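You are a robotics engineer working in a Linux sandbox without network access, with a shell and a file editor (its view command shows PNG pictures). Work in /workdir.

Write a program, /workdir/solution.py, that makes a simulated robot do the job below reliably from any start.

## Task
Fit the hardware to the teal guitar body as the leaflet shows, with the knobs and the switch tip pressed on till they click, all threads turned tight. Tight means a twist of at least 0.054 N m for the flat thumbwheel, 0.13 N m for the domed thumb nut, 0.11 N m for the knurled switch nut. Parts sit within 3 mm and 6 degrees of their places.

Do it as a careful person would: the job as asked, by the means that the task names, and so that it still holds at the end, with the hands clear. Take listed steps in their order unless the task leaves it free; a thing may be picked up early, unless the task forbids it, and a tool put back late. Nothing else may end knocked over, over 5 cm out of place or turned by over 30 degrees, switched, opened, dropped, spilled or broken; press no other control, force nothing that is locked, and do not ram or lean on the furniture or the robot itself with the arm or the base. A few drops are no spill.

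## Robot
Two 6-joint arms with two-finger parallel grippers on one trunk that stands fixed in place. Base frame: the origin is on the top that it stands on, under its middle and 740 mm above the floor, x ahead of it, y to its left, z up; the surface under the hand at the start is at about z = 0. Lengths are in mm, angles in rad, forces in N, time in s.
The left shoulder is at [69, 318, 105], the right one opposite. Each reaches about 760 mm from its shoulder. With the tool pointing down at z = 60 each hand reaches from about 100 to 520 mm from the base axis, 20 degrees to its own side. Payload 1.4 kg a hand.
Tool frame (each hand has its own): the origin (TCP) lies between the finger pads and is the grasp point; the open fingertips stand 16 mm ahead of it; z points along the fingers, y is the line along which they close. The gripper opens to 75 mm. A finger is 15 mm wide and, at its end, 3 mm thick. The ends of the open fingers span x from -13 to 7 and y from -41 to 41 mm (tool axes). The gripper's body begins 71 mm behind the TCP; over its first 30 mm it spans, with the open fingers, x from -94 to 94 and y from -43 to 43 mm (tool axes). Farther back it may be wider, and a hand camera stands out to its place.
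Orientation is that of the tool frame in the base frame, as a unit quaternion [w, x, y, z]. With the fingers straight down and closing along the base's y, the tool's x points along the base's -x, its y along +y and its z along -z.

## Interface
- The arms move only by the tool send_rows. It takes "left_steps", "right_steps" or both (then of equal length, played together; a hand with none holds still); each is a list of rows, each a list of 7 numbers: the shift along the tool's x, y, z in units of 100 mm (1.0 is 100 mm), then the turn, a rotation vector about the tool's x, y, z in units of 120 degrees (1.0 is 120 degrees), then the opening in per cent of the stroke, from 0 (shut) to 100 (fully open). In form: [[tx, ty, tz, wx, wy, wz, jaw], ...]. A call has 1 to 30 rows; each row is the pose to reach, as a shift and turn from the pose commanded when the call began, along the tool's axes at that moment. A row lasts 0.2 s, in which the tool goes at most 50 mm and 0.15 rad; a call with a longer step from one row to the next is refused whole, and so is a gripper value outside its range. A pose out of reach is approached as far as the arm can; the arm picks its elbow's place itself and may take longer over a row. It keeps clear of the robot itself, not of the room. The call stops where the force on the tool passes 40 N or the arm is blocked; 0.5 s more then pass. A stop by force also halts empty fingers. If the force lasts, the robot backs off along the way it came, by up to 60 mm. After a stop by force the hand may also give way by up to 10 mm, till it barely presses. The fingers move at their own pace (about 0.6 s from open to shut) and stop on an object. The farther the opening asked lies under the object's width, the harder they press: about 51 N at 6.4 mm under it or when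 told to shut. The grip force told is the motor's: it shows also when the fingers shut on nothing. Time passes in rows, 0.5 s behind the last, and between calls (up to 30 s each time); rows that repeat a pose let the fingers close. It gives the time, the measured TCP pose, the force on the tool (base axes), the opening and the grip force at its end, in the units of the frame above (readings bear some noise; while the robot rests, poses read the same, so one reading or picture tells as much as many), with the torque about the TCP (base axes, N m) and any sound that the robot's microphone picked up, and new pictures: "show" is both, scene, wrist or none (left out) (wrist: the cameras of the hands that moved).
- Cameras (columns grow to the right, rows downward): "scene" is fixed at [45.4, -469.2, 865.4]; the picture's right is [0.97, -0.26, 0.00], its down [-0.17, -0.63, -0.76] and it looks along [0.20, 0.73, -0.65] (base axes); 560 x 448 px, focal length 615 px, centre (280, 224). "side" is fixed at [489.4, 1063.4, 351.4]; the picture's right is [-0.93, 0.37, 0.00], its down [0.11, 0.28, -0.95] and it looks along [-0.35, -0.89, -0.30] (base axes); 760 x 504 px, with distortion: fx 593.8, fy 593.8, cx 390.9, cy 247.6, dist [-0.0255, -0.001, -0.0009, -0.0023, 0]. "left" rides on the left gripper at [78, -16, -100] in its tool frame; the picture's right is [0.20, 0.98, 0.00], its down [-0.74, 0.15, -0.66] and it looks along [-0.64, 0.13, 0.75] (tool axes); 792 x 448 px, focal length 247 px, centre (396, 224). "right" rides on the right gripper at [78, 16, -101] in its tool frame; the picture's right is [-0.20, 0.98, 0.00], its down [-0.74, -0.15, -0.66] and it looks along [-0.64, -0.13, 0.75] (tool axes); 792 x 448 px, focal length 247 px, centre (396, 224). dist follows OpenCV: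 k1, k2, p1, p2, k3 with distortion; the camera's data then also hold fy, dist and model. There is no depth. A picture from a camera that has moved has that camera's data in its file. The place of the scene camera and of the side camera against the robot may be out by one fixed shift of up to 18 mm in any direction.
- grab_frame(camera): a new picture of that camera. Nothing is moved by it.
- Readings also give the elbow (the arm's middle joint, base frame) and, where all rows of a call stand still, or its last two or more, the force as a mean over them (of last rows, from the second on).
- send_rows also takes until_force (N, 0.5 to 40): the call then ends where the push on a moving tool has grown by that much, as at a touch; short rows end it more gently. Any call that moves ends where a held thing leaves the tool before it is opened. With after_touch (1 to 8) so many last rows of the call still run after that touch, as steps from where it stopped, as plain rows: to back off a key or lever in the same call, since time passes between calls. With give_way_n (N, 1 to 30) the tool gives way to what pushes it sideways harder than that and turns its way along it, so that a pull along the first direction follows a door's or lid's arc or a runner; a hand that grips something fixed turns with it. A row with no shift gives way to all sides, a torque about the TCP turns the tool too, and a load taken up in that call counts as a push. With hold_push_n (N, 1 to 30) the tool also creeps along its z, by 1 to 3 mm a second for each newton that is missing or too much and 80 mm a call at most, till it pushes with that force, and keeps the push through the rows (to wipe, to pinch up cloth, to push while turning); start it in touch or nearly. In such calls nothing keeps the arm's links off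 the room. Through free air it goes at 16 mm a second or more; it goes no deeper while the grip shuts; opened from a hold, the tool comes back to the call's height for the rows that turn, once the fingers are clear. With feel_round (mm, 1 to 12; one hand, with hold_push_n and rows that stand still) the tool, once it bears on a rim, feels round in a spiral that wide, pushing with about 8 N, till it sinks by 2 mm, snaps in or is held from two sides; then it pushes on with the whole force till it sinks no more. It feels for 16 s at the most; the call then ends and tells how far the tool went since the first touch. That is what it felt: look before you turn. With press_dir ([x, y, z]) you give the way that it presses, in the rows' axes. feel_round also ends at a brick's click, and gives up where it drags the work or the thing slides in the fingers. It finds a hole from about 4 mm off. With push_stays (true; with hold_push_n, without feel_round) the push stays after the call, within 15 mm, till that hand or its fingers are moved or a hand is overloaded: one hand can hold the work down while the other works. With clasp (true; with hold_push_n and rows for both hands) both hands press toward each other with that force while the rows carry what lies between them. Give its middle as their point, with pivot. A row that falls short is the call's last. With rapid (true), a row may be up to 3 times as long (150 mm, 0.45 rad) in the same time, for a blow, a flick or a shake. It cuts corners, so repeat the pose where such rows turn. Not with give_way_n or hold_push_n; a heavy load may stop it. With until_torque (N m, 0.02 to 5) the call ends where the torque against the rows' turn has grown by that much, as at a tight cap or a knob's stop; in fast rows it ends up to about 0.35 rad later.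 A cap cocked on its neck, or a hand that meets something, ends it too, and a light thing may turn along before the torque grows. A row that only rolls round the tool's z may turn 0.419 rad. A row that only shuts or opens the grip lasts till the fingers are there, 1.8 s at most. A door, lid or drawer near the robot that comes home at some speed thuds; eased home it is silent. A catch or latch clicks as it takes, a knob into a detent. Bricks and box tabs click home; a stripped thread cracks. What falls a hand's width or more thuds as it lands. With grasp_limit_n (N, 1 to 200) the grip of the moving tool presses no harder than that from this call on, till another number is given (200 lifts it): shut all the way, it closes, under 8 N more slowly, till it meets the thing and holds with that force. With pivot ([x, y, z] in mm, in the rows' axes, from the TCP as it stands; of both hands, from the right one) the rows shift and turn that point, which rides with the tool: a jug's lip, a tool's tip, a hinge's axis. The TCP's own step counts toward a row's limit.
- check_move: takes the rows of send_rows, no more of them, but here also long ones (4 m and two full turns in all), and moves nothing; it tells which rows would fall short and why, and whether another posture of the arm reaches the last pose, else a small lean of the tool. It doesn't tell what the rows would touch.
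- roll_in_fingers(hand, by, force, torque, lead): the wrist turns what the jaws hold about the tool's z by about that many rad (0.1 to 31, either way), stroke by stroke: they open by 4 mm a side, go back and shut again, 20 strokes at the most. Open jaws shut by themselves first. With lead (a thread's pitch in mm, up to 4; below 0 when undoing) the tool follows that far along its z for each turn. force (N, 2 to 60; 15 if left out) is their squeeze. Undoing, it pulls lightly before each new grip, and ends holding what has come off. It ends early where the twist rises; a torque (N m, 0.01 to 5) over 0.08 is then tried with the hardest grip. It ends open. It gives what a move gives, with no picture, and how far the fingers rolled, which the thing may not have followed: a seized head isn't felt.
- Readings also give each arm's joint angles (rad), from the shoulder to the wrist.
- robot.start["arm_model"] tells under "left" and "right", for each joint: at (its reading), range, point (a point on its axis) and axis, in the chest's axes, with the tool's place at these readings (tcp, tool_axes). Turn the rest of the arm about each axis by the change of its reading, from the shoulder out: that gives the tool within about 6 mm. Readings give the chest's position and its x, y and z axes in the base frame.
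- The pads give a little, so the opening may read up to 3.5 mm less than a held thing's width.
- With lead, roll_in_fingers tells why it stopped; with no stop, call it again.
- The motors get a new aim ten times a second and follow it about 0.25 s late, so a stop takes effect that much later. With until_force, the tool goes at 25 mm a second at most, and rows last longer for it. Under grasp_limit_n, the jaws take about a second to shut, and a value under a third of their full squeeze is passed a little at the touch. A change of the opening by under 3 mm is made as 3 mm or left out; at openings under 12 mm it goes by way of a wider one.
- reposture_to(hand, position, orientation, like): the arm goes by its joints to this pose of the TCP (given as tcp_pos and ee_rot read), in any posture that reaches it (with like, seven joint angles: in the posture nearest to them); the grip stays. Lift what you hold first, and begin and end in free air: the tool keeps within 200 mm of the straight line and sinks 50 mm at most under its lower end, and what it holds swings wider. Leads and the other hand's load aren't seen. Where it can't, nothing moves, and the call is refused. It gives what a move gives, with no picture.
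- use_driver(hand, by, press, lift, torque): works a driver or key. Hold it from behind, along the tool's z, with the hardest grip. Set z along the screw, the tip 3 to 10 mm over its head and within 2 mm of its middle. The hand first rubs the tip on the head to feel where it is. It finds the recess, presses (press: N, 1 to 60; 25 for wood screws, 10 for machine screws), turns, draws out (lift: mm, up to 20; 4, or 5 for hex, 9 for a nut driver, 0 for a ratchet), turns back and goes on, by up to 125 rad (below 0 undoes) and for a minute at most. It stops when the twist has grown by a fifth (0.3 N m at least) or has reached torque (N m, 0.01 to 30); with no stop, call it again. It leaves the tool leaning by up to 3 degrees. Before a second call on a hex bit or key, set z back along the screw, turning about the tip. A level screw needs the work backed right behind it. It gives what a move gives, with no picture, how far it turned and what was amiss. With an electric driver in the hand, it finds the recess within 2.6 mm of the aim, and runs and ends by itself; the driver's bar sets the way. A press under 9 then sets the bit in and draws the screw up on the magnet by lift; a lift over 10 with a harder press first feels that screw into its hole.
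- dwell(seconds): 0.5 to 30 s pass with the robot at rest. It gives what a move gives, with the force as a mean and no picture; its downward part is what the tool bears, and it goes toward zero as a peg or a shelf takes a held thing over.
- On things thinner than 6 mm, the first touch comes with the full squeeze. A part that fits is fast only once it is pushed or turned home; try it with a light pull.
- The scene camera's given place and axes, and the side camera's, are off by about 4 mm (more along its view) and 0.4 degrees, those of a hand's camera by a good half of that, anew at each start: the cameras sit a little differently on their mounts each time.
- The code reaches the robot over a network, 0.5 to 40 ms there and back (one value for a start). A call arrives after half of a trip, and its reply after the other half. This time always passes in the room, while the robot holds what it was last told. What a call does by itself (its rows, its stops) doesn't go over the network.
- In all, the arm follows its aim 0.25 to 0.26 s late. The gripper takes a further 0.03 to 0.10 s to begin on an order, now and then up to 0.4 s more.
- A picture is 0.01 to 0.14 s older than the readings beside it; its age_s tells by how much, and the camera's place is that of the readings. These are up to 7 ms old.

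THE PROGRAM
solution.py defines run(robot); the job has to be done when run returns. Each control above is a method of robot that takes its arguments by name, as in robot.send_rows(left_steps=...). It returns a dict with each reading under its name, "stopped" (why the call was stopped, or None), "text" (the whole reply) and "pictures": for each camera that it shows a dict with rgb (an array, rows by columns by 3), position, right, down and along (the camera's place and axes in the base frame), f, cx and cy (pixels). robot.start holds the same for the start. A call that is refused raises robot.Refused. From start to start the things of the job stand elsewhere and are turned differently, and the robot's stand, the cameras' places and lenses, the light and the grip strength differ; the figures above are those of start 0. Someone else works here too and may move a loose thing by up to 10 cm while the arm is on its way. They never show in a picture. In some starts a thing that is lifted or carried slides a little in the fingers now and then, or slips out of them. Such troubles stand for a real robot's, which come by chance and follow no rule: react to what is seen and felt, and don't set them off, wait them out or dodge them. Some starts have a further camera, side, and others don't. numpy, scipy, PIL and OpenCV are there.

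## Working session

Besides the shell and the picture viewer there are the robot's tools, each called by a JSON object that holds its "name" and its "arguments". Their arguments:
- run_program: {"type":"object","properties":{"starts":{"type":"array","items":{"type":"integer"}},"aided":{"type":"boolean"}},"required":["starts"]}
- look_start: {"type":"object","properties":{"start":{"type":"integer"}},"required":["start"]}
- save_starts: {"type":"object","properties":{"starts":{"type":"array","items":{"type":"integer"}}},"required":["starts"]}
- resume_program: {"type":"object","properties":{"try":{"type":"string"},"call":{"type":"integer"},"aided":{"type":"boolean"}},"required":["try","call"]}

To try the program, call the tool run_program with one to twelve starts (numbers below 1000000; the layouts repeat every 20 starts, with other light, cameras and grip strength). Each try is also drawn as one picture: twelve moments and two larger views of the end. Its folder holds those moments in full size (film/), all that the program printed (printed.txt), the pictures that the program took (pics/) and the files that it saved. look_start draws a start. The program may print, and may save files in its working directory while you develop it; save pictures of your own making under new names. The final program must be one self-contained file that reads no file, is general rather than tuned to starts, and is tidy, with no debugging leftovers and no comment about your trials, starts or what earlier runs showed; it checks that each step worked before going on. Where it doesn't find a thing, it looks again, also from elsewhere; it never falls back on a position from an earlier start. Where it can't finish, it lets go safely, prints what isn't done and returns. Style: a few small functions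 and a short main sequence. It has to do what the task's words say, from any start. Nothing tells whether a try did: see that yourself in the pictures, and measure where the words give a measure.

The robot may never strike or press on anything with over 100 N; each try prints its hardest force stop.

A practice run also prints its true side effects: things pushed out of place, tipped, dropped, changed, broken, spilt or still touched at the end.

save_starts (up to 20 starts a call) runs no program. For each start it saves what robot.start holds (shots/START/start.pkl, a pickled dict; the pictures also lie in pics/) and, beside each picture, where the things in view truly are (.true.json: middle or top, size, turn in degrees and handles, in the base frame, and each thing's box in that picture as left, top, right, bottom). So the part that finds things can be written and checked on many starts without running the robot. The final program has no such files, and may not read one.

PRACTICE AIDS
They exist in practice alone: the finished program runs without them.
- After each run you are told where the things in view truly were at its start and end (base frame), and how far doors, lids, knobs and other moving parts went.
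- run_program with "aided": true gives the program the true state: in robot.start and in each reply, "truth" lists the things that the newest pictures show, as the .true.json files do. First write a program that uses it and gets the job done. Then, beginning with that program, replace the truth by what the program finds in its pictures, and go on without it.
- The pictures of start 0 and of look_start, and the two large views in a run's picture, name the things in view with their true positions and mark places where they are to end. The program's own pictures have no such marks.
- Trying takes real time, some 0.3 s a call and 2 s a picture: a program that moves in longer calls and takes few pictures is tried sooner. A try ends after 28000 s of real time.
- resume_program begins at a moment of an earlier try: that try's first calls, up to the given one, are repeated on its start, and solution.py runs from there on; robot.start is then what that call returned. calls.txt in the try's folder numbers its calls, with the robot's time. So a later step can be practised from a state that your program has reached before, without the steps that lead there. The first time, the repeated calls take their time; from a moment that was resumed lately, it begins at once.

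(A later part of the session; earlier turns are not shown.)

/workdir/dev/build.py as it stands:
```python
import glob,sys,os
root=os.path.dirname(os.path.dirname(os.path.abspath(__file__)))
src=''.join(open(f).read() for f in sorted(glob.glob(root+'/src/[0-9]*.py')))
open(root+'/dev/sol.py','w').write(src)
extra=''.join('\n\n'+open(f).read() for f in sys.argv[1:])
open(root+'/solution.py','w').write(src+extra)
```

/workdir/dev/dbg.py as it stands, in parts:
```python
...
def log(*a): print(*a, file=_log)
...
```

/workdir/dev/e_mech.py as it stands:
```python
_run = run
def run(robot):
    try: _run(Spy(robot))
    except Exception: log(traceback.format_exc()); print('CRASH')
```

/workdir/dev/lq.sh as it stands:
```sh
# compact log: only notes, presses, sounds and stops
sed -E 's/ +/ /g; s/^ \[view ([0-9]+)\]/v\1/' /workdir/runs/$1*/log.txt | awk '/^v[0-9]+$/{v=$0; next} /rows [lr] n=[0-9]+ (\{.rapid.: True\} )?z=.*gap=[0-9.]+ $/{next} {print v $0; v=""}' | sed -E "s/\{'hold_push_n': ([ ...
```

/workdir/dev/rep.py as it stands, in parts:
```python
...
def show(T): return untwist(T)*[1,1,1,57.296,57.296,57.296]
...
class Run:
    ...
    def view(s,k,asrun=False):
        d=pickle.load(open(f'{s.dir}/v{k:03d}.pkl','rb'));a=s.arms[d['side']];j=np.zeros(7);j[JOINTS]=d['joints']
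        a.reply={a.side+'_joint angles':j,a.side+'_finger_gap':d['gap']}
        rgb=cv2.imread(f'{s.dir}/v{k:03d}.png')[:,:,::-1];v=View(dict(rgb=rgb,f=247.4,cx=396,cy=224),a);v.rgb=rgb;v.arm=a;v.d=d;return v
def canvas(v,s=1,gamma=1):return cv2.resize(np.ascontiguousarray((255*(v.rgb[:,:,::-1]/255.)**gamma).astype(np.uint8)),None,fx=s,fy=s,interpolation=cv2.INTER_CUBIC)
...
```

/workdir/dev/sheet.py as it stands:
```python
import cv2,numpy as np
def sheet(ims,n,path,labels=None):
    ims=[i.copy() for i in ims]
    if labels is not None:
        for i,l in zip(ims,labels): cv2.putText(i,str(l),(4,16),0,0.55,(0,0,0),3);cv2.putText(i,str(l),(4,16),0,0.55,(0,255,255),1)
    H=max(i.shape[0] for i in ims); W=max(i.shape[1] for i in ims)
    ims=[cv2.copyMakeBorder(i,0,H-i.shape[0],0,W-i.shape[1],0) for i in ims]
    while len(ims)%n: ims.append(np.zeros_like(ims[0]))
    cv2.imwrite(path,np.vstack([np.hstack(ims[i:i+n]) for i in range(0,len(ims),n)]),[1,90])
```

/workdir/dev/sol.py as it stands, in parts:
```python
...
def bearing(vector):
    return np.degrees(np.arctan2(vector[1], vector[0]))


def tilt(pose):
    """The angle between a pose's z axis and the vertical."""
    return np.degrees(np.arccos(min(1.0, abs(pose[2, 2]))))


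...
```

View /workdir/view/a.jpg

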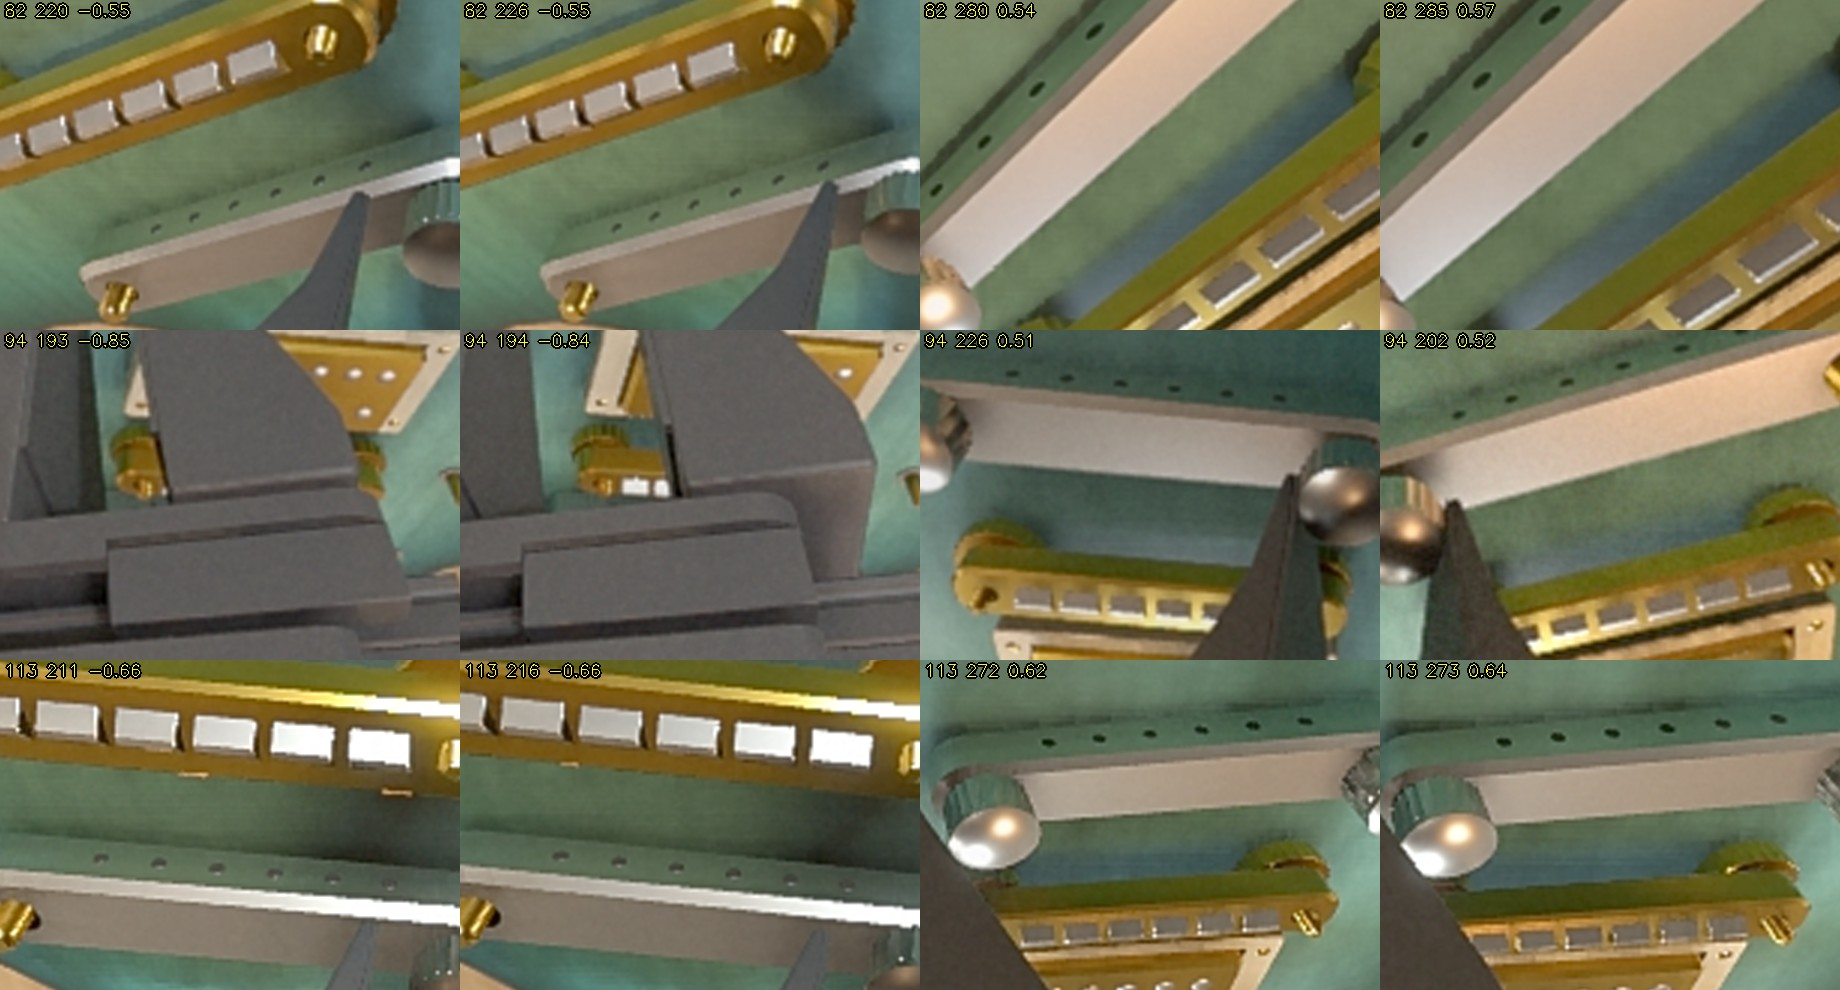

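```bash
cd /workdir; cd dev; python3 build.py dbg.py e_mech.py
```

```text
(no output)
```

{"name": "run_program", "arguments": {"starts": [100,105,108,109,110,111]}}

```text
start 100: the program ran to its end; ended at 1231 s after 1112 calls; force stops 0; side effects: none; picture: runs/037_start100/film.png
truly, at the start (base frame, mm): open black pickup middle [230.0, 325.0, 13.0], turned -34.0 degrees; cream pickup ring middle [375.0, 330.0, 4.0], turned 0.0 degrees; covered gold pickup middle [306.0, 317.0, 13.0], turned -7.0 degrees; cream pickup ring middle [455.0, 327.0, 4.0], turned 12.0 degrees; saddle bridge middle [495.0, 496.0, 7.0], turned -2.0 degrees; tailpiece middle [549.0, 496.0, 7.0], turned 5.0 degrees; jack plate middle [441.0, 422.0, 9.0], turned -64.0 degrees; cream switch washer middle [271.0, 415.0, 2.0], turned -67.0 degrees; flat thumbwheel middle [151.0, 505.0, 3.0], turned -61.0 degrees; domed thumb nut middle [251.0, 536.0, 7.0], turned -86.0 degrees; flat thumbwheel middle [210.0, 513.0, 3.0], turned -62.0 degrees; domed thumb nut middle [176.0, 430.0, 7.0], turned -87.0 degrees; black knob middle [294.0, 551.0, 8.0], turned -86.0 degrees; black knob middle [359.0, 473.0, 8.0], turned -71.0 degrees; orange knob middle [288.0, 484.0, 8.0], turned -87.0 degrees; orange knob middle [140.0, 306.0, 8.0], turned -126.0 degrees
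truly, at the end (base frame, mm): open black pickup middle [345.0, -11.0, 42.0], turned -90.0 degrees; cream pickup ring middle [345.0, 65.0, 47.0], turned -90.0 degrees; covered gold pickup middle [345.0, 65.0, 42.0], turned -90.0 degrees; cream pickup ring middle [345.0, -11.0, 47.0], turned 90.0 degrees; saddle bridge middle [346.0, 111.0, 58.0], turned -89.0 degrees; tailpiece middle [345.0, 154.0, 50.0], turned 90.0 degrees; jack plate middle [267.0, 33.0, 40.0], turned -90.0 degrees; cream switch washer middle [417.0, -24.0, 45.0], turned -12.0 degrees; flat thumbwheel middle [382.0, 111.0, 48.0], turned -42.0 degrees; domed thumb nut middle [386.0, 153.0, 63.0], turned 173.0 degrees; flat thumbwheel middle [308.0, 111.0, 48.0], turned -24.0 degrees; domed thumb nut middle [304.0, 153.0, 63.0], turned -146.0 degrees; black knob middle [264.0, 187.0, 52.0], turned -98.0 degrees; black knob middle [229.0, 149.0, 52.0], turned -93.0 degrees; orange knob middle [265.0, 123.0, 52.0], turned -60.0 degrees; orange knob middle [235.0, 91.0, 52.0], turned 166.0 degrees

start 105: the program ran to its end; ended at 1376 s after 1125 calls; force stops 0; side effects: none; picture: runs/037_start105/film.png
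truly, at the start (base frame, mm): open black pickup middle [108.0, 154.0, 13.0], turned 34.0 degrees; cream pickup ring middle [333.0, 285.0, 4.0], turned -3.0 degrees; covered gold pickup middle [187.0, 289.0, 13.0], turned 29.0 degrees; cream pickup ring middle [406.0, 265.0, 4.0], turned 7.0 degrees; saddle bridge middle [438.0, 387.0, 7.0], turned -14.0 degrees; tailpiece middle [526.0, 447.0, 7.0], turned 8.0 degrees; jack plate middle [376.0, 452.0, 9.0], turned -89.0 degrees; cream switch washer middle [282.0, 370.0, 2.0], turned -106.0 degrees; flat thumbwheel middle [144.0, 460.0, 3.0], turned -117.0 degrees; domed thumb nut middle [153.0, 393.0, 7.0], turned -58.0 degrees; flat thumbwheel middle [226.0, 421.0, 3.0], turned -77.0 degrees; domed thumb nut middle [279.0, 303.0, 7.0], turned -102.0 degrees; black knob middle [236.0, 465.0, 8.0], turned -94.0 degrees; black knob middle [294.0, 462.0, 8.0], turned -126.0 degrees; orange knob middle [229.0, 369.0, 8.0], turned -93.0 degrees; orange knob middle [269.0, 241.0, 8.0], turned -95.0 degrees
truly, at the end (base frame, mm): open black pickup middle [344.0, -62.0, 42.0], turned -90.0 degrees; cream pickup ring middle [345.0, 14.0, 47.0], turned -90.0 degrees; covered gold pickup middle [345.0, 14.0, 42.0], turned 89.0 degrees; cream pickup ring middle [343.0, -61.0, 47.0], turned -90.0 degrees; saddle bridge middle [346.0, 60.0, 58.0], turned -90.0 degrees; tailpiece middle [346.0, 102.0, 50.0], turned -90.0 degrees; jack plate middle [267.0, -18.0, 40.0], turned 90.0 degrees; cream switch washer middle [417.0, -75.0, 45.0], turned 84.0 degrees; flat thumbwheel middle [382.0, 60.0, 48.0], turned 49.0 degrees; domed thumb nut middle [386.0, 102.0, 64.0], turned -128.0 degrees; flat thumbwheel middle [308.0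, 61.0, 48.0], turned 152.0 degrees; domed thumb nut middle [304.0, 103.0, 63.0], turned -101.0 degrees; black knob middle [229.0, 99.0, 52.0], turned 79.0 degrees; black knob middle [263.0, 137.0, 52.0], turned 66.0 degrees; orange knob middle [235.0, 41.0, 52.0], turned 83.0 degrees; orange knob middle [265.0, 73.0, 52.0], turned 141.0 degrees

start 108: the program ran to its end; ended at 1270 s after 1117 calls; force stops 0; side effects: none; picture: runs/037_start108/film.png
truly, at the start (base frame, mm): open black pickup middle [143.0, 205.0, 13.0], turned -3.0 degrees; cream pickup ring middle [354.0, 305.0, 4.0], turned 15.0 degrees; covered gold pickup middle [258.0, 329.0, 13.0], turned 18.0 degrees; cream pickup ring middle [443.0, 316.0, 4.0], turned -22.0 degrees; saddle bridge middle [449.0, 461.0, 7.0], turned -30.0 degrees; tailpiece middle [525.0, 463.0, 7.0], turned 6.0 degrees; jack plate middle [375.0, 499.0, 9.0], turned -82.0 degrees; cream switch washer middle [207.0, 442.0, 2.0], turned -106.0 degrees; flat thumbwheel middle [199.0, 515.0, 3.0], turned -82.0 degrees; domed thumb nut middle [258.0, 517.0, 7.0], turned -88.0 degrees; flat thumbwheel middle [147.0, 434.0, 3.0], turned -83.0 degrees; domed thumb nut middle [270.0, 476.0, 7.0], turned -83.0 degrees; black knob middle [302.0, 520.0, 8.0], turned -82.0 degrees; black knob middle [330.0, 469.0, 8.0], turned -91.0 degrees; orange knob middle [99.0, 410.0, 8.0], turned -62.0 degrees; orange knob middle [178.0, 347.0, 8.0], turned -63.0 degrees
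truly, at the end (base frame, mm): open black pickup middle [345.0, -11.0, 42.0], turned -90.0 degrees; cream pickup ring middle [345.0, 64.0, 47.0], turned 90.0 degrees; covered gold pickup middle [345.0, 65.0, 42.0], turned 90.0 degrees; cream pickup ring middle [346.0, -12.0, 47.0], turned -90.0 degrees; saddle bridge middle [346.0, 110.0, 58.0], turned -90.0 degrees; tailpiece middle [346.0, 152.0, 50.0], turned 90.0 degrees; jack plate middle [267.0, 32.0, 40.0], turned 89.0 degrees; cream switch washer middle [418.0, -24.0, 45.0], turned -18.0 degrees; flat thumbwheel middle [382.0, 111.0, 48.0], turned -63.0 degrees; domed thumb nut middle [386.0, 153.0, 63.0], turned -164.0 degrees; flat thumbwheel middle [308.0, 111.0, 48.0], turned -96.0 degrees; domed thumb nut middle [304.0, 153.0, 63.0], turned -114.0 degrees; black knob middle [229.0, 149.0, 52.0], turned -147.0 degrees; black knob middle [263.0, 187.0, 52.0], turned -122.0 degrees; orange knob middle [265.0, 123.0, 52.0], turned -162.0 degrees; orange knob middle [235.0, 91.0, 52.0], turned -71.0 degrees

start 109: the program ran to its end; ended at 1530 s after 1254 calls; force stops 0; side effects: none; picture: runs/037_start109/film.png
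truly, at the start (base frame, mm): open black pickup middle [149.0, 83.0, 13.0], turned -11.0 degrees; cream pickup ring middle [379.0, 99.0, 4.0], turned 4.0 degrees; covered gold pickup middle [280.0, 122.0, 13.0], turned -31.0 degrees; cream pickup ring middle [456.0, 161.0, 4.0], turned 3.0 degrees; saddle bridge middle [520.0, 275.0, 7.0], turned 0.0 degrees; tailpiece middle [463.0, 274.0, 7.0], turned 1.0 degrees; jack plate middle [391.0, 293.0, 9.0], turned -83.0 degrees; cream switch washer middle [334.0, 228.0, 2.0], turned -85.0 degrees; flat thumbwheel middle [280.0, 283.0, 3.0], turned -116.0 degrees; domed thumb nut middle [174.0, 315.0, 7.0], turned -70.0 degrees; flat thumbwheel middle [137.0, 228.0, 3.0], turned -94.0 degrees; domed thumb nut middle [211.0, 169.0, 7.0], turned -122.0 degrees; black knob middle [285.0, 342.0, 8.0], turned -77.0 degrees; black knob middle [385.0, 223.0, 8.0], turned -110.0 degrees; orange knob middle [216.0, 249.0, 8.0], turned -109.0 degrees; orange knob middle [274.0, 205.0, 8.0], turned -91.0 degrees
truly, at the end (base frame, mm): open black pickup middle [346.0, -211.0, 42.0], turned -90.0 degrees; cream pickup ring middle [345.0, -135.0, 47.0], turned -90.0 degrees; covered gold pickup middle [344.0, -135.0, 42.0], turned -90.0 degrees; cream pickup ring middle [346.0, -211.0, 47.0], turned -90.0 degrees; saddle bridge middle [345.0, -89.0, 58.0], turned -90.0 degrees; tailpiece middle [345.0, -47.0, 50.0], turned -90.0 degrees; jack plate middle [267.0, -167.0, 40.0], turned -91.0 degrees; cream switch washer middle [418.0, -225.0, 45.0], turned 160.0 degrees; flat thumbwheel middle [308.0, -89.0, 48.0], turned -36.0 degrees; domed thumb nut middle [304.0, -47.0, 63.0], turned 164.0 degrees; flat thumbwheel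 middle [382.0, -89.0, 48.0], turned -169.0 degrees; domed thumb nut middle [386.0, -47.0, 63.0], turned 4.0 degrees; black knob middle [229.0, -51.0, 52.0], turned 105.0 degrees; black knob middle [263.0, -13.0, 52.0], turned -62.0 degrees; orange knob middle [235.0, -109.0, 52.0], turned 77.0 degrees; orange knob middle [265.0, -77.0, 52.0], turned -17.0 degrees

start 110: the program ran to its end; ended at 1313 s after 1259 calls; force stops 0; side effects: none; picture: runs/037_start110/film.png
truly, at the start (base frame, mm): open black pickup middle [137.0, 215.0, 13.0], turned 4.0 degrees; cream pickup ring middle [383.0, 333.0, 4.0], turned 6.0 degrees; covered gold pickup middle [312.0, 300.0, 13.0], turned -6.0 degrees; cream pickup ring middle [469.0, 323.0, 4.0], turned -4.0 degrees; saddle bridge middle [421.0, 445.0, 7.0], turned 5.0 degrees; tailpiece middle [474.0, 486.0, 7.0], turned 15.0 degrees; jack plate middle [374.0, 470.0, 9.0], turned -89.0 degrees; cream switch washer middle [243.0, 319.0, 2.0], turned -87.0 degrees; flat thumbwheel middle [126.0, 519.0, 3.0], turned -52.0 degrees; domed thumb nut middle [170.0, 530.0, 7.0], turned -94.0 degrees; flat thumbwheel middle [127.0, 467.0, 3.0], turned -58.0 degrees; domed thumb nut middle [298.0, 371.0, 7.0], turned -106.0 degrees; black knob middle [272.0, 468.0, 8.0], turned -123.0 degrees; black knob middle [321.0, 479.0, 8.0], turned -88.0 degrees; orange knob middle [143.0, 336.0, 8.0], turned -83.0 degrees; orange knob middle [238.0, 410.0, 8.0], turned -111.0 degrees
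truly, at the end (base frame, mm): open black pickup middle [345.0, -10.0, 42.0], turned 90.0 degrees; cream pickup ring middle [345.0, 65.0, 47.0], turned -90.0 degrees; covered gold pickup middle [344.0, 65.0, 42.0], turned -90.0 degrees; cream pickup ring middle [345.0, -11.0, 47.0], turned -90.0 degrees; saddle bridge middle [345.0, 111.0, 58.0], turned -90.0 degrees; tailpiece middle [345.0, 154.0, 50.0], turned -90.0 degrees; jack plate middle [267.0, 33.0, 40.0], turned 89.0 degrees; cream switch washer middle [417.0, -24.0, 45.0], turned 1.0 degrees; flat thumbwheel middle [382.0, 111.0, 48.0], turned -54.0 degrees; domed thumb nut middle [386.0, 153.0, 63.0], turned 177.0 degrees; flat thumbwheel middle [308.0, 111.0, 48.0], turned -39.0 degrees; domed thumb nut middle [304.0, 153.0, 63.0], turned -138.0 degrees; black knob middle [229.0, 149.0, 52.0], turned 147.0 degrees; black knob middle [263.0, 187.0, 52.0], turned -97.0 degrees; orange knob middle [265.0, 123.0, 52.0], turned 154.0 degrees; orange knob middle [235.0, 91.0, 52.0], turned -90.0 degrees

start 111: the program ran to its end; ended at 1280 s after 1040 calls; force stops 0; side effects: none; picture: runs/037_start111/film.png
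truly, at the start (base frame, mm): open black pickup middle [213.0, 333.0, 13.0], turned 26.0 degrees; cream pickup ring middle [377.0, 315.0, 4.0], turned -13.0 degrees; covered gold pickup middle [297.0, 314.0, 13.0], turned 6.0 degrees; cream pickup ring middle [466.0, 359.0, 4.0], turned 4.0 degrees; saddle bridge middle [479.0, 500.0, 7.0], turned -24.0 degrees; tailpiece middle [543.0, 452.0, 7.0], turned -6.0 degrees; jack plate middle [392.0, 505.0, 9.0], turned -75.0 degrees; cream switch washer middle [347.0, 434.0, 2.0], turned -85.0 degrees; flat thumbwheel middle [169.0, 519.0, 3.0], turned -117.0 degrees; domed thumb nut middle [272.0, 524.0, 7.0], turned -111.0 degrees; flat thumbwheel middle [231.0, 464.0, 3.0], turned -73.0 degrees; domed thumb nut middle [174.0, 439.0, 7.0], turned -95.0 degrees; black knob middle [272.0, 485.0, 8.0], turned -88.0 degrees; black knob middle [320.0, 504.0, 8.0], turned -113.0 degrees; orange knob middle [114.0, 403.0, 8.0], turned -106.0 degrees; orange knob middle [280.0, 434.0, 8.0], turned -102.0 degrees
truly, at the end (base frame, mm): open black pickup middle [351.0, -17.0, 42.0], turned 90.0 degrees; cream pickup ring middle [352.0, 59.0, 47.0], turned -90.0 degrees; covered gold pickup middle [351.0, 59.0, 42.0], turned -90.0 degrees; cream pickup ring middle [350.0, -18.0, 47.0], turned -90.0 degrees; saddle bridge middle [352.0, 105.0, 58.0], turned -90.0 degrees; tailpiece middle [351.0, 147.0, 50.0], turned 90.0 degrees; jack plate middle [273.0, 27.0, 40.0], turned 90.0 degrees; cream switch washer middle [423.0, -30.0, 45.0], turned 15.0 degrees; flat thumbwheel middle [388.0, 106.0, 48.0], turned -100.0 degrees; domed thumb nut middle [392.0, 148.0, 63.0], turned 177.0 degrees; flat thumbwheel middle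 [314.0, 105.0, 48.0], turned -36.0 degrees; domed thumb nut middle [310.0, 147.0, 63.0], turned -163.0 degrees; black knob middle [235.0, 143.0, 52.0], turned -144.0 degrees; black knob middle [268.0, 181.0, 52.0], turned 130.0 degrees; orange knob middle [271.0, 117.0, 52.0], turned -69.0 degrees; orange knob middle [241.0, 85.0, 52.0], turned -100.0 degrees
```

```bash
cd /workdir/dev; for r in 037_start100 037_start105 037_start108 037_start109 037_start110 037_start111; do echo == $r; cat ../runs/$r/printed.txt; bash sm.sh $r | sed 's/\. //g; s/sits [0-9.]*@/s/g; s/AT(\([^ ]*\) \([^ ]*\) /(/g; s/np.float64//g; s/^[0-9]*:[0-9]* //' | cut -c1-260 | tr '\n' ';'; echo; done
```

```text
== 037_start100
;0 jack plate l0 (-1.0) (-7.1) s-12.8 ;1 gold pickup l0 (-8.8) s-12.3 ;2 black pickup l0 (-8.3) s-12.8 ;3 washer l0 (0.2) s5.1 s0.7 ;4 thumbwheel l0 (14.4) tight@1086 s2.4 ;5 thumbwheel l0 (15.2) tight@1104 s3.0 ;6 ring l0 (13.3) (3.2) s1.0 ;7 ring l0 (1.2) s1.0 ;8 switch nut r12.0 (10.3) pull(9.84>9.86) tight@2056 s5.3 ;9 tailpiece l0 (13.8) s1.8 ;10 bridge l0 (15.3) s8.6 ;11 switch tip r0 (21.9) snap s17.6 ;12 domed nut l0 (20.7) pull(19.97>19.99) tight@2062 s15.4 ;13 domed nut l0 (20.9) pull(20.26>20.39) tight@2056 s15.2 ;14 orange knob l0 (3.3) snap s1.5 ;15 orange knob l0 (4.7) snap s1.6 ;16 black knob l0 (3.3) snap s1.0 ;17 black knob l0 (5.3) snap s2.3;
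== 037_start105
;0 jack plate l0 (0.2) (-6.1) s-12.7 ;1 gold pickup l0 (-3.9) s-12.3 ;2 black pickup r0 (-0.0) (-4.9) s-12.3 ;3 washer r0 (1.0) s0.9 ;4 thumbwheel l0 (23.3) (19.1) tight@1082 s2.6 ;5 thumbwheel l0 (23.2) (22.9) (17.9) tight@1089 s2.6 ;6 ring l0 (3.3) s1.0 ;7 ring r0 (2.1) s0.0 ;8 switch nut r12.0 (10.1) pull(9.67>9.73) tight@2066 s5.0 ;9 tailpiece l0 (16.3) s1.2 ;10 bridge l0 (24.1) (14.6) s8.7 ;11 switch tip r0 noland noland noland v177 dropped [] v178 dropped [] v179 dropped [(array([232.04, 214.45, -2.41, 0, 0, 0]), (0.96))] [517 the fingers do not get round the switch tip] r0 (23.2) snap s16.2 ;12 domed nut l0 (20.1) pull(19.28>19.35) tight@2058 s15.1 ;13 domed nut l0 (20.4) pull(19.99>20.05) tight@2056 s15.1 ;14 orange knob l0 (5.2) snap s1.2 ;15 orange knob l0 (2.9) snap s0.7 ;16 black knob l0 (3.5) snap s0.8 ;17 black knob l0 (12.1) (5.4) snap s1.1;
== 037_start108
;0 jack plate l0 (0.4) (0.4) (0.2) (-7.7) s-11.5 ;1 gold pickup l0 (-6.0) s-11.3 ;2 black pickup l0 (-9.5) s-11.8 ;3 washer l0 (1.1) s3.0 s1.2 ;4 thumbwheel l0 (14.7) tight@1085 s3.3 ;5 thumbwheel l0 (13.6) tight@1093 s3.3 ;6 ring l0 (3.7) s1.0 ;7 ring l0 (1.8) s1.1 ;8 switch nut l12.0 (10.3) pull(10.43>10.39) tight@2032 s4.6 ;9 tailpiece l0 (13.0) s2.9 ;10 bridge l0 (15.6) s9.5 ;11 switch tip r0 v163 dropped [(array([344.29, 263.9 , 1.74, 0, 0, 0.03]), (0.87))] [477 the switch tip is no longer where it was] r0 (23.1) snap s17.6 ;12 domed nut l0 (20.9) pull(20.11>20.18) tight@2060 s15.5 ;13 domed nut l0 (20.8) pull(20.61>20.63) tight@2066 s15.5 ;14 orange knob l0 (4.5) snap s1.2 ;15 orange knob l0 (4.6) snap s1.5 ;16 black knob l0 (13.0) (5.1) snap s0.9 ;17 black knob l0 (6.0) snap s0.4;
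== 037_start109
;0 jack plate r0 (-7.2) s-12.3 ;1 gold pickup r0 (-6.6) s-13.2 ;2 black pickup r0 (-7.0) s-12.0 ;3 washer r0 (3.0) s1.0 ;4 thumbwheel l0 (14.3) tight@1094 s2.5 ;5 thumbwheel r0 (22.8) (17.6) tight@1087 s2.9 ;6 ring r0 (3.7) s0.9 ;7 ring r0 (3.4) s0.9 ;8 switch nut r0 (9.7) pull(9.86>9.93) tight@2052 s4.8 ;9 tailpiece r0 (16.8) s1.2 ;10 bridge r0 (14.2) s7.9 ;11 switch tip r0 (24.0) snap s17.2 ;12 domed nut r0 (20.1) pull(19.65>19.72) tight@2056 s15.0 ;13 domed nut r12.0 v215 dropped [(array([186.36, 220.51, 6.07, 0, 0, 0.07]), (0.66))] v216 dropped [(array([186.36, 220.51, 6.07, 0, 0, 0.07]), (0.66)), (array([186.81, 221 v217 dropped [(array([186.36, 220.51, 6.07, 0, 0, 0.07]), (0.66)), (array([186.81, 221 ;14 orange knob l0 (12.3) (5.0) snap s1.3 ;15 orange knob l0 (4.4) snap s1.4 ;16 black knob l0 (3.1) snap s1.4 ;17 black knob l0 (6.9) snap s2.0;
== 037_start110
;0 jack plate l0 (0.1) (0.1) (-0.5) (-8.0) s-13.0 ;1 gold pickup l0 (-6.0) s-12.6 ;2 black pickup l0 (-9.5) s-12.4 ;3 washer r0 v68 dropped [(array([196.33, 272.38, 1.85, 0, 0, 0.18]), (0.97))] [148 the washer is no longer where it was] r0 [161 the washer slid in the fingers] r0 (6.7) s-0.2 ;4 thumbwheel l0 (17.4) tight@1088 s2.3 ;5 thumbwheel l0 (14.0) tight@1089 s2.3 ;6 ring l0 (4.5) s0.8 ;7 ring l0 (0.8) s0.7 ;8 switch nut r12.0 (9.7) pull(9.35>9.35) tight@2061 s5.2 ;9 tailpiece l0 (15.6) s1.2 ;10 bridge l0 (17.7) s7.7 ;11 switch tip r0 (23.6) snap s16.2 ;12 domed nut l0 (20.4) pull(19.6>19.72) tight@2079 s15.8 ;13 domed nut l0 (20.8) pull(20.4>20.46) tight@2068 s15.4 ;14 orange knob l0 (6.3) snap s1.4 ;15 orange knob l0 (3.6) snap s1.5 ;16 black knob l0 (4.1) snap s1.2 ;17 black knob l0 (6.5) snap s1.7;
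== 037_start111
;0 jack plate l0 (-0.7) (-8.4) s-12.7 ;1 gold pickup l0 v43 dropped [(array([275.34, 367.54, 0.17, 0, 0, 96.59]), (0.94)), (array([276.45, 357 [75 the gold pickup is no longer where it was] l0 (-6.7) s-11.2 ;2 black pickup l0 (-6.6) s-12.8 ;3 washer l0 (1.9) s4.7 s0.5 ;4 thumbwheel l0 (23.5) (15.2) tight@1087 s2.3 ;5 thumbwheel l0 (22.7) (16.2) tight@1089 s2.8 ;6 ring l0 (2.7) s1.3 ;7 ring l0 (4.0) s1.0 ;8 switch nut l12.0 (10.2) pull(10.04>10.07) [345 the fingers have strayed from the switch nut] l12.0 s10.3 s10.2 s10.5 [371 the fingers have strayed from the switch nut] l12.0 s9.3 s9.1 s9.6 [417 the fingers have strayed from the switch nut] l12.0 s6.6 [445 th;9 tailpiece l0 (13.6) s2.5 ;10 bridge l0 (17.7) s9.3 ;11 switch tip l0 (24.3) snap s17.4 ;12 domed nut l0 (21.2) pull(20.18>20.21) tight@2059 s15.5 ;13 domed nut l0 (20.6) pull(20.02>20.1) tight@2067 s15.4 ;14 orange knob l0 (3.3) snap s1.1 ;15 orange knob l0 (4.0) snap s1.6 ;16 black knob l0 (2.9) snap s0.9 ;17 black knob l0 (5.6) snap s2.4;
```

```bash
cd /workdir/dev; bash sm.sh 037_start111 | grep "8 switch nut" | sed 's/np.float64//g'; bash sm.sh 037_start109 | grep "13 domed" | sed 's/np.float64//g'; awk '/CHECKPOINT.* 8 switch nut held/{f=1} /CHECKPOINT.* 9 tail/{f=0} f' ../runs/037_start111/log.txt | cut -c1-210 | sed -n '18,125p'
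```

```text
319:413 8 switch nut l12.0 . AT(0.4 0.1 10.2) pull(10.04>10.07) [345 the fingers have strayed from the switch nut] l12.0 sits 0.88@10.3 sits 0.90@10.2 sits 0.92@10.5 [371 the fingers have strayed from the switch nut] l12.0 sits 0.89@9.3 sits 0.91@9.1 sits 0.92@9.6 [417 the fingers have strayed from the switch nut] l12.0 sits 0.91@6.6 [445 the fingers have strayed from the switch nut] l12.0 sits 0.92@5.3 tight@201 sits 0.88@4.6 
611:973 13 domed nut r12.0 v215 dropped [(array([186.36, 220.51, 6.07, 0. , 0. , 0.07]), (0.66))] v216 dropped [(array([186.36, 220.51, 6.07, 0. , 0. , 0.07]), (0.66)), (array([186.81, 221 v217 dropped [(array([186.36, 220.51, 6.07, 0. , 0. , 0.07]), (0.66)), (array([186.81, 221 [617 the domed nut is no longer where it was] r12.0 . . AT(-0.1 0.4 20.2) pull(20.09>20.04) tight@2061 sits 0.87@15.7 
    held [ 0.24  0.09 -1.35] [ 0.2   0.12 -1.34 -0.07 12.04 -0.64] like 0.92 sup 0.86
  #437 t=542.9 rows l n=3  z=80.3 Fz=1.1 gap=18.3 
    off [ 1.16 -0.82  0.47 -0.25 -0.03  0.13]
  #438 t=544.3 rows l n=4 {'hold_push_n': 4} z=75.0 Fz=2.9 gap=18.3 
  [view 125]
    body [335.55  66.51  44.82   0.07  -0.14   0.12] edges 311 sup 0.86
    AT [0. 0.] [ 0.44  0.11 10.15]
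  #440 t=548.5 rows l n=17 {'hold_push_n': 3} z=74.0 Fz=7.4 gap=18.3 
  [view 126]
    body [335.26  64.99  43.64  -0.25  -0.14   0.06] edges 164 sup 0.89
  #442 t=549.9 rows l n=4  z=74.8 Fz=1.2 gap=18.3 
  [view 127]
    body [335.53  65.3   44.42  -0.19  -0.2    0.25] edges 170 sup 0.90
    pull [-0.14 -0.34 10.04] [-0.17 -0.21 10.07]
  #444 t=551.1 rows l n=1  z=72.0 Fz=-1.0 gap=30.0 
  #445 t=553.9 rows l n=11 {'rapid': True} z=69.6 Fz=-1.7 gap=31.2 
  [view 128]
    body [335.07  68.6   45.06   0.36   0.2    0.42] edges 450 sup 0.82
    off [-4.05 -5.97  0.71]
  #447 t=554.9 rows l n=1  z=69.7 Fz=2.1 gap=30.0 
  #448 t=555.8 rows l n=1  z=94.8 Fz=3.7 gap=30.0 
TROUBLE the fingers have strayed from the switch nut
    arm left 12.0
  cpu 0.8
  #449 t=557.4 rows l n=1  z=130.2 Fz=-3.8 gap=30.0 
  #450 t=558.2 rows l n=1  z=130.2 Fz=0.3 gap=30.0 
  [view 129]
    body [336.57  67.97  44.74   0.14  -0.1    0.3 ] edges 497 sup 0.85
    sits [[ 0.52  0.87  0.87  0.88]
 [ 3.67  9.43  9.85 10.26]]
  #452 t=560.6 rows l n=7  z=133.4 Fz=-1.0 gap=30.0 
  [view 130]
    body [337.13  66.93  45.21  -0.09  -0.     0.2 ] edges 303 sup 0.82
    sits [[ 0.49  0.89  0.9   0.9 ]
 [ 3.6   9.32  9.74 10.16]]
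  #454 t=564.4 rows l n=14  z=127.8 Fz=0.1 gap=30.0 
  [view 131]
    body [336.27  64.48  44.46  -0.38  -0.18   0.04] edges 272 sup 0.89
    sits [[ 0.59  0.92  0.92  0.92]
 [ 4.36  9.75 10.1  10.52]]
  #456 t=569.3 rows l n=20  z=128.0 Fz=-2.0 gap=30.0 
  [view 132]
    body [336.43  68.05  44.64   0.26  -0.16   0.33] edges 506 sup 0.85
  #458 t=570.5 rows l n=1  z=102.5 Fz=-1.9 gap=30.0 
  #459 t=571.8 rows l n=2  z=86.2 Fz=1.7 gap=30.0 
  #460 t=573.2 rows l n=4  z=77.3 Fz=-2.1 gap=30.0 
  [view 133]
    body [334.56  66.48  44.52   0.25  -0.08  -0.03] edges 469 sup 0.79
  #462 t=574.8 rows l n=4  z=72.5 Fz=-1.7 gap=30.0 
  [view 134]
    body [334.87  67.05  44.77   0.28  -0.03   0.03] edges 465 sup 0.80
  #464 t=576.2 rows l n=3  z=69.2 Fz=0.8 gap=30.0 
    off [-0.58  0.16  0.61 -0.07 -0.07  0.03]
  #465 t=577.1 rows l n=1  z=69.2 Fz=-0.4 gap=30.0 
  #466 t=577.9 rows l n=1 {'rapid': True} z=69.2 Fz=0.2 gap=30.0 
  [view 135]
    body [334.96  66.43  45.53   0.16  -0.17   0.04] edges 439 sup 0.80
    off [-0.39  0.59 -0.58]
  #468 t=579.1 rows l n=1  z=69.2 Fz=1.7 gap=18.7 
  #469 t=583.7 rows l n=12 {'rapid': True, 'until_torque': 0.22600000000000003} z=69.1 Fz=1.1 gap=18.7 
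    turned 189.9355090858679 189.9355090858679 [-0.26, -0.4, -0.01] [   0.48   -0.25    5.76  -14.32   -5.62 -137.4 ]
  #470 t=584.5 rows l n=1  z=71.7 Fz=1.3 gap=30.4 
  #471 t=587.7 rows l n=13 {'rapid': True} z=69.1 Fz=-1.2 gap=30.4 
  [view 136]
    body [334.31  67.47  45.51   0.31   0.12   0.03] edges 452 sup 0.80
    off [-1.52  2.32 -0.22]
  #473 t=588.9 rows l n=1  z=69.2 Fz=1.6 gap=18.7 
  #474 t=593.7 rows l n=12 {'rapid': True, 'until_torque': 0.22600000000000003} z=68.4 Fz=-1.1 gap=18.7 
    turned 189.59173440878942 379.52724349465734 [0.08, -0.09, 0.08] [   1.34    0.43    5.57  -14.18   -5.71 -137.81]
  #475 t=594.7 rows l n=1  z=70.9 Fz=-1.1 gap=30.8 
  #476 t=598.0 rows l n=13 {'rapid': True} z=69.2 Fz=3.2 gap=30.8 
  [view 137]
    body [335.89  67.88  45.58   0.25  -0.16   0.16] edges 448 sup 0.79
    off [-5.08  5.23  0.28]
TROUBLE the fingers have strayed from the switch nut
    arm left 12.0
  cpu 1.0
  #478 t=600.0 rows l n=2  z=127.4 Fz=-0.3 gap=30.8 
  #479 t=601.1 rows l n=1  z=129.7 Fz=-2.6 gap=30.8 
  [view 138]
    body [336.55  68.3   44.47   0.26  -0.18   0.24] edges 497 sup 0.85
    sits [[0.66 0.89 0.89 0.89]
 [5.42 8.67 8.98 9.29]]
  #481 t=603.4 rows l n=7  z=131.6 Fz=-2.1 gap=30.8 
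  [view 139]
    body [336.87  67.3   45.43  -0.11   0.02   0.27] edges 309 sup 0.82
    sits [[0.88 0.89 0.9  0.91]
 [7.82 8.3  8.68 9.11]]
  #483 t=607.3 rows l n=14  z=126.7 Fz=2.4 gap=30.8 
  [view 140]
    body [336.42  65.37  44.95  -0.35  -0.21   0.22] edges 257 sup 0.87
    sits [[0.56 0.91 0.92 0.92]
 [3.91 8.78 9.18 9.56]]
  #485 t=612.2 rows l n=20  z=129.0 Fz=-3.6 gap=30.8 
  [view 141]
    body [337.1   68.85  44.61   0.22  -0.14   0.44] edges 509 sup 0.85
  #487 t=613.4 rows l n=1  z=100.8 Fz=2.0 gap=30.8 
  #488 t=614.4 rows l n=2  z=86.9 Fz=1.1 gap=30.8 
  #489 t=615.8 rows l n=4  z=80.9 Fz=0.0 gap=30.8 
  [view 142]
    body [335.08  66.56  44.92   0.14  -0.18   0.01] edges 464 sup 0.80
  #491 t=617.4 rows l n=4  z=73.1 Fz=-2.0 gap=30.8 
  [view 143]
    body [334.72  66.62  45.     0.24  -0.08  -0.04] edges 460 sup 0.79
  #493 t=618.9 rows l n=3  z=69.4 Fz=1.2 gap=30.8 
    off [-1.01 -2.93 -0.08 -0.31  0.13  0.27]
  #494 t=619.8 rows l n=1  z=69.3 Fz=1.0 gap=30.8 
  #495 t=620.7 rows l n=1 {'rapid': True} z=69.3 Fz=-2.8 gap=30.8 
```

```bash
cd /workdir/dev; python3 - <<'E'
import glob,re,numpy as np
np.set_printoptions(precision=1,suppress=True,linewidth=200)
for d in sorted(glob.glob('../runs/03[367]*')):
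    step=None;res={}
    L=open(d+'/log.txt').read().split('\n')
    for i,l in enumerate(L):
        if l.startswith('CHECKPOINT'): step=l.split()[2]
        if l.startswith('    arm'): arm=l.split()[1][0]
        m=re.match(r'    off \[(.*)\]',l)
        if m and len(m[1].split())==3 and 'body' in L[i-1]: res.setdefault(step+arm,[]).append(np.array(m[1].split(),float))
    print(d[-12:],*['%s:%s'%(k,np.abs(v).max(0)) for k,v in res.items()])
E
sed -n '611,640p' /tmp/037_start109.txt | cut -c1-220; grep "^domed" ../runs/037_start109/log.txt; sed -n '490,520p' /tmp/037_start105.txt | cut -c1-200;  sed -n '140,165p' /tmp/037_start110.txt | cut -c1-200
```

```text
/033_start83 4l:[1.6 1.5 2.9] 5l:[1.6 1.5 3.6] 8r:[3.7 2.8 2.8] 12l:[3.1 3.4 6.2] 13l:[3.2 2.3 4.6]
/033_start93 4l:[2.4 1.4 1.7] 5l:[1.1 1.5 5.2] 8r:[2.5 2.3 1.5]
/033_start94 4l:[2.3 1.1 2.2] 5r:[2.2 1.3 2.8] 8r:[2.2 2.4 5.5] 12l:[2.6 2.2 3.1] 13r:[2.5 1.5 2.8]
/033_start95 4l:[1.9 2.7 2.8] 5l:[3.4 2.1 1.8] 8l:[2.5 2.1 3.1]
036_start113 4l:[0.9 1.1 3.4] 5l:[1.3 2.3 4.6] 8r:[2.8 2.2 1.9] 12l:[1.4 2.1 8.3] 13l:[1.2 1.7 6.8]
036_start115 4l:[1.9 2.2 2.5] 5l:[1.8 2.6 2.6] 8l:[2.5 1.7 5.1] 12l:[2.3 3.  9.4] 13l:[1.3 1.8 7.5]
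/036_start81 4l:[3.8 1.7 3. ] 5l:[5.7 1.8 1.6] 8r:[3.9 2.1 5.2] 12l:[1.9 2.5 5.3] 13l:[1.7 2.2 3.8]
/036_start82 4l:[1.8 1.7 3.3] 5r:[2.6 2.  1.6] 8r:[2.9 2.5 2.2] 12l:[3.  1.9 4.5] 13r:[2.4 2.1 4.1]
/036_start84 4l:[2.5 1.8 5. ]
/036_start99 4l:[2.1 1.4 2.6] 5l:[4.3 1.8 3.7] 8l:[2.8 3.6 3.4] 12l:[2.  2.1 1.8] 13l:[2.6 1.4 3.4]
037_start100 4l:[3.1 1.3 3.2] 5l:[5.6 0.7 4.8] 8r:[1.9 1.9 1.9] 12l:[3.4 1.8 8.8] 13l:[2.8 2.4 9.3]
037_start105 4l:[1.6 1.9 2.8] 5l:[4.2 2.1 2.1] 8r:[2.1 2.7 2.9] 12l:[3.6 4.4 2.9] 13l:[3.6 2.7 4.3]
037_start108 4l:[2.8 1.5 2.6] 5l:[3.2 1.4 2. ] 8l:[4.7 2.1 2.1] 12l:[2.7 2.3 5.1] 13l:[3.3 2.3 3.1]
037_start109 4l:[3.2 3.7 5.1] 5r:[2.  0.7 2.8] 8r:[2.5 2.9 2.8] 12r:[3.1 4.2 7.9] 13r:[2.9 2.7 2.4]
037_start110 4l:[2.2 1.4 2.7] 5l:[4.2 1.4 2.3] 8r:[2.6 1.8 2.8] 12l:[2.9 1.5 6.1] 13l:[2.8 2.8 3.5]
037_start111 4l:[3.2 2.  3. ] 5l:[2.3 2.  2.3] 8l:[7.2 6.  2.4] 12l:[2.7 1.4 4.8] 13l:[2.2 3.  8.1]
CHECKPOINT 973 13 domed nut 
 arm right 12.0
 cpu 0.9
v215 dropped [(array([186.36, 220.51, 6.07, 0. , 0. , 0.07]), np.float64(0.66))]
v216 dropped [(array([186.36, 220.51, 6.07, 0. , 0. , 0.07]), np.float64(0.66)), (array([186.81, 221.39, 6.11, 0. , 0. , 0.02]), np.float64(0.71))]
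v217 dropped [(array([186.36, 220.51, 6.07, 0. , 0. , 0.07]), np.float64(0.66)), (array([186.81, 221.39, 6.11, 0. , 0. , 0.02]), np.float64(0.71)), (array([184.6 , 220.87
TROUBLE the domed nut is no longer where it was
 arm right 12.0
 cpu 0.7
 cpu 2.1
 cpu 2.4
v218 spot [185.92 212.53 -1.02 0. 0.01 -0.02] score 0.66 moved [ 1.32 -8.34] 0
 #1003 t=1236.3 rows l n=5 push3 z=17.3 Fz=4.1 gap=31.8 
v219 part [185.49 213.87 1.25 0. -0. 0.08] like 0.72
 landed True [2.16 1.15]
 #1012 t=1246.8 rows l n=6 push3 z=20.0 Fz=4.0 gap=17.0 
v220 spot [150.65 2.04 6.16 0.01 0.01 -0.03] score 0.79 moved [1.08 3.85] 0
 #1025 t=1262.2 rows r n=5 push3 z=21.5 Fz=4.7 gap=32.2 
v221 part [150.88 2.17 4.95 0. 0. 30. ] like 0.71
 landed True [-0.46 -0.45]
v222 held [ 0.46 0. -1.38] [ 0.45 -0.04 -1.38 0.06 11.9 0.62] like 0.83 sup 1.00
CHECKPOINT 1029 13 domed nut held
 ease 0.2873491282965168 96
v223 body [ 346.5 -133.99 44.14 0.33 -0. 0.3 ] edges 222 sup 0.74
 held [ 0.45 -0.04 -1.38] [ 0.38 -0.06 -1.36 0.06 11.9 0.62] like 0.85 sup 0.91
v224 body [ 346.75 -134.92 44.75 0.35 -0.17 0.05] edges 243 sup 0.73
 held [ 0.38 -0.06 -1.36] [ 0.31 -0.06 -1.35 0.06 11.9 0.62] like 0.69 sup 0.76
v225 body [ 346.56 -134.68 45.19 0.39 -0.17 -0.01] edges 258 sup 0.76
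 held [ 0.38 -0.06 -1.36] [ 0.28 -0.06 -1.34 0.06 11.9 0.62] like 0.68 sup 0.75
 off [-0.04 0.43 -0.05 -0.16 0.16 -0.03]
domed nut [168.29 318.57   0.11   0.     0.    17.76] 0.9051081787291725
domed nut [210.58 169.43   0.09   0.     0.   -83.47] 0.8575623974333737
 sits [[ 0.86 0.86 0.83 0.69 0.58 0.49 0.46 0.44]
 [ 8.11 8.66 10.66 13.28 16.8 19.66 22.1 24.38]]
CHECKPOINT 706 11 switch tip 
 arm right 0
 cpu 0.8
 cpu 2.4
 cpu 2.1
v172 spot [233.36 212.37 -2.26 -0. 0.01 0.01] score 0.94 moved [ 1.95 -1.76] 0
 #717 t=871.1 rows l n=5 push3 z=19.0 Fz=4.8 gap=23.0 
 #718 t=872.6 rows l n=5 push3 z=18.9 Fz=3.6 gap=23.0 
v173 part [228.73 210.93 3.35 -0. -0. 42.11] like 0.96
 landed True [5.49 2.07]
 #722 t=876.1 rows l n=5 push3 z=22.3 Fz=2.8 gap=23.0 
 #723 t=877.7 rows l n=5 push3 z=22.1 Fz=3.7 gap=23.0 
v174 part [228.47 211.48 3.35 -0. -0. 42.11] like 0.96
 landed False [ 3.47 -1.61]
 #727 t=881.2 rows l n=5 push3 z=20.6 Fz=3.2 gap=23.0 
 #728 t=882.8 rows l n=5 push3 z=20.5 Fz=5.2 gap=23.0 
v175 part [229.13 211.21 3.35 -0. -0. 42.11] like 0.96
 landed False [ 0.98 -1.18]
 #732 t=886.3 rows l n=5 push3 z=22.1 Fz=4.0 gap=23.0 
 #733 t=887.9 rows l n=5 push3 z=21.3 Fz=3.9 gap=23.0 
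v176 part [229.27 211.71 3.35 -0. -0. 42.11] like 0.95
 landed False [ 3.05 -0.86]
v177 dropped []
v178 dropped []
v179 dropped [(array([232.04, 214.45, -2.41, 0. , 0. , 0. ]), np.float64(0.96))]
TROUBLE the fingers do not get round the switch tip
 arm right 0
 cpu 0.9
 cpu 2.9
 [-12.37 -11.97 -5.78 -6.17 -2.46 -0.46 1.33]]
CHECKPOINT 284 3 washer 
 arm right 0
 cpu 1.0
v66 spot [244.04 314.12 1.67 0. 0.02 0.1 ] score 0.91 moved [ 2.18 -3.64] 0
 #295 t=287.3 rows l n=5 push3 z=16.3 Fz=1.8 gap=47.4 
v67 part [246.3 314.52 0.45 -0. 0. 151.47] like 0.23
v68 dropped [(array([196.33, 272.38, 1.85, 0. , 0. , 0.18]), np.float64(0.97))]
TROUBLE the washer is no longer where it was
 arm right 0
 cpu 0.7
v69 spot [197.34 269.89 1.71 -0. 0.02 0.05] score 0.86 moved [ 1.01 -2.48] 0
 #315 t=302.6 rows l n=5 push3 z=18.0 Fz=0.6 gap=48.0 
v70 part [196.95 268.79 1.83 -0. 0. 0.18] like 0.91
 landed True [1.84 0.36]
 #324 t=310.9 rows l n=6 push3 z=21.1 Fz=4.1 gap=31.7 
v71 spot [149.62 7.7 0.49 0.03 -0. -0.26] score 0.94 moved [-0.38 7.3 ] 0
 #336 t=325.1 rows r n=5 push3 z=20.1 Fz=2.3 gap=47.8 
v72 part [148.54 6.94 2.1 0. -0. -30. ] like 0.91
 landed True [1.33 0.6 ]
v73 held [-1.34 0. -0.09] [-3.67 -0.34 -0.08 0. 0.22 -0. ] like 0.89 sup 0.94
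TROUBLE the washer slid in the fingers
 #347 t=334.4 rows r n=6 push3 z=17.5 Fz=4.8 gap=30.2 
 arm right 0
v74 spot [172.8 -62.25 1.36 0.02 -0.01 -0.1 ] score 0.94 moved [ 3.29 -2.37] 0
 #359 t=346.5 rows r n=5 push3 z=19.3 Fz=2.1 gap=48.3 
```

```bash
cd /workdir/dev; sed -n '520,535p' /tmp/037_start105.txt | cut -c1-200; python3 - <<'E'
from rep import *
R=Run('037_start105');ims=[]
for k in (172,173,174,176,180,181):
    v=R.view(k);print(k,show(v.d['hand']),tilt(v.d['hand']),bearing(v.d['hand'][:3,0]),v.d['joints']);ims.append(canvas(v,.8,.8))
sheet(ims,3,'../view/a.jpg',['172','173','174','176','180','181']);print(show(R.body))
E
```

```text
 cpu 2.9
 cpu 2.9
v180 spot [232.12 214.98 -2.33 0. 0.01 0.06] score 0.93 moved [0.08 0.53] 0
 #754 t=912.2 rows l n=5 push3 z=17.8 Fz=4.6 gap=25.0 
v181 part [230.91 212.29 1.62 0. -0. 0. ] like 0.97
 landed True [2.38 2.46]
 #763 t=925.0 rows l n=6 push3 z=22.0 Fz=3.5 gap=9.0 
v182 spot [152.05 4.05 3.91 0.01 -0.01 -0.03] score 0.96 moved [1.72 4.35] 0
 #775 t=942.9 rows r n=5 push3 z=20.4 Fz=3.6 gap=24.6 
v183 part [ 152.81 4.44 4.03 0. 0. -150. ] like 0.95
 landed True [-0.54 -0.06]
v184 held [ 0.54 0. -0.03] [ 0.62 -0. -0.03 0. 0.24 0. ] like 0.97 sup 1.00
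CHECKPOINT 779 11 switch tip held
 ease 0.1587554076897224 144
v185 body [344.95 24.26 42.14 -0.27 0.01 2.11] edges 255 sup 0.83
 held [ 0.62 -0. -0.03] [ 0.55 -0.01 -0.03 0. 0.24 0. ] like 0.85 sup 1.00
172 [231.23 215.42  33.21  -0.11  -0.52  -3.06] 0.5328024824712506 -3.0548753825709234 [ 0.41 -0.12  2.24  0.97  1.56  0.39]
173 [234.32 212.72   3.39   0.14   0.12  -2.83] 0.18103266114748595 -2.826416473688179 [ 0.42 -0.05  2.3   0.84  1.56  0.4 ]
174 [231.85 209.69   6.36  -0.17  -0.19  -2.94] 0.2537206872524784 -2.940067269545453 [ 0.43 -0.07  2.31  0.85  1.56  0.41]
176 [232.27 210.7    5.8   -0.12  -0.09  -2.83] 0.15090389105680105 -2.8255593160704486 [ 0.43 -0.06  2.31  0.85  1.56  0.41]
180 [233.77 213.37  34.24  -0.1    0.06  45.19] 0.11238820429655308 45.1882699398762 [ 0.29 -0.2   2.3   0.99  1.55  1.1 ]
181 [230.86 215.71   1.66  -0.14   0.01  45.07] 0.13547818391772967 45.073610534878554 [ 0.28 -0.16  2.41  0.84  1.55  1.1 ]
[345.55  25.65  44.07   0.     0.     2.02]
```

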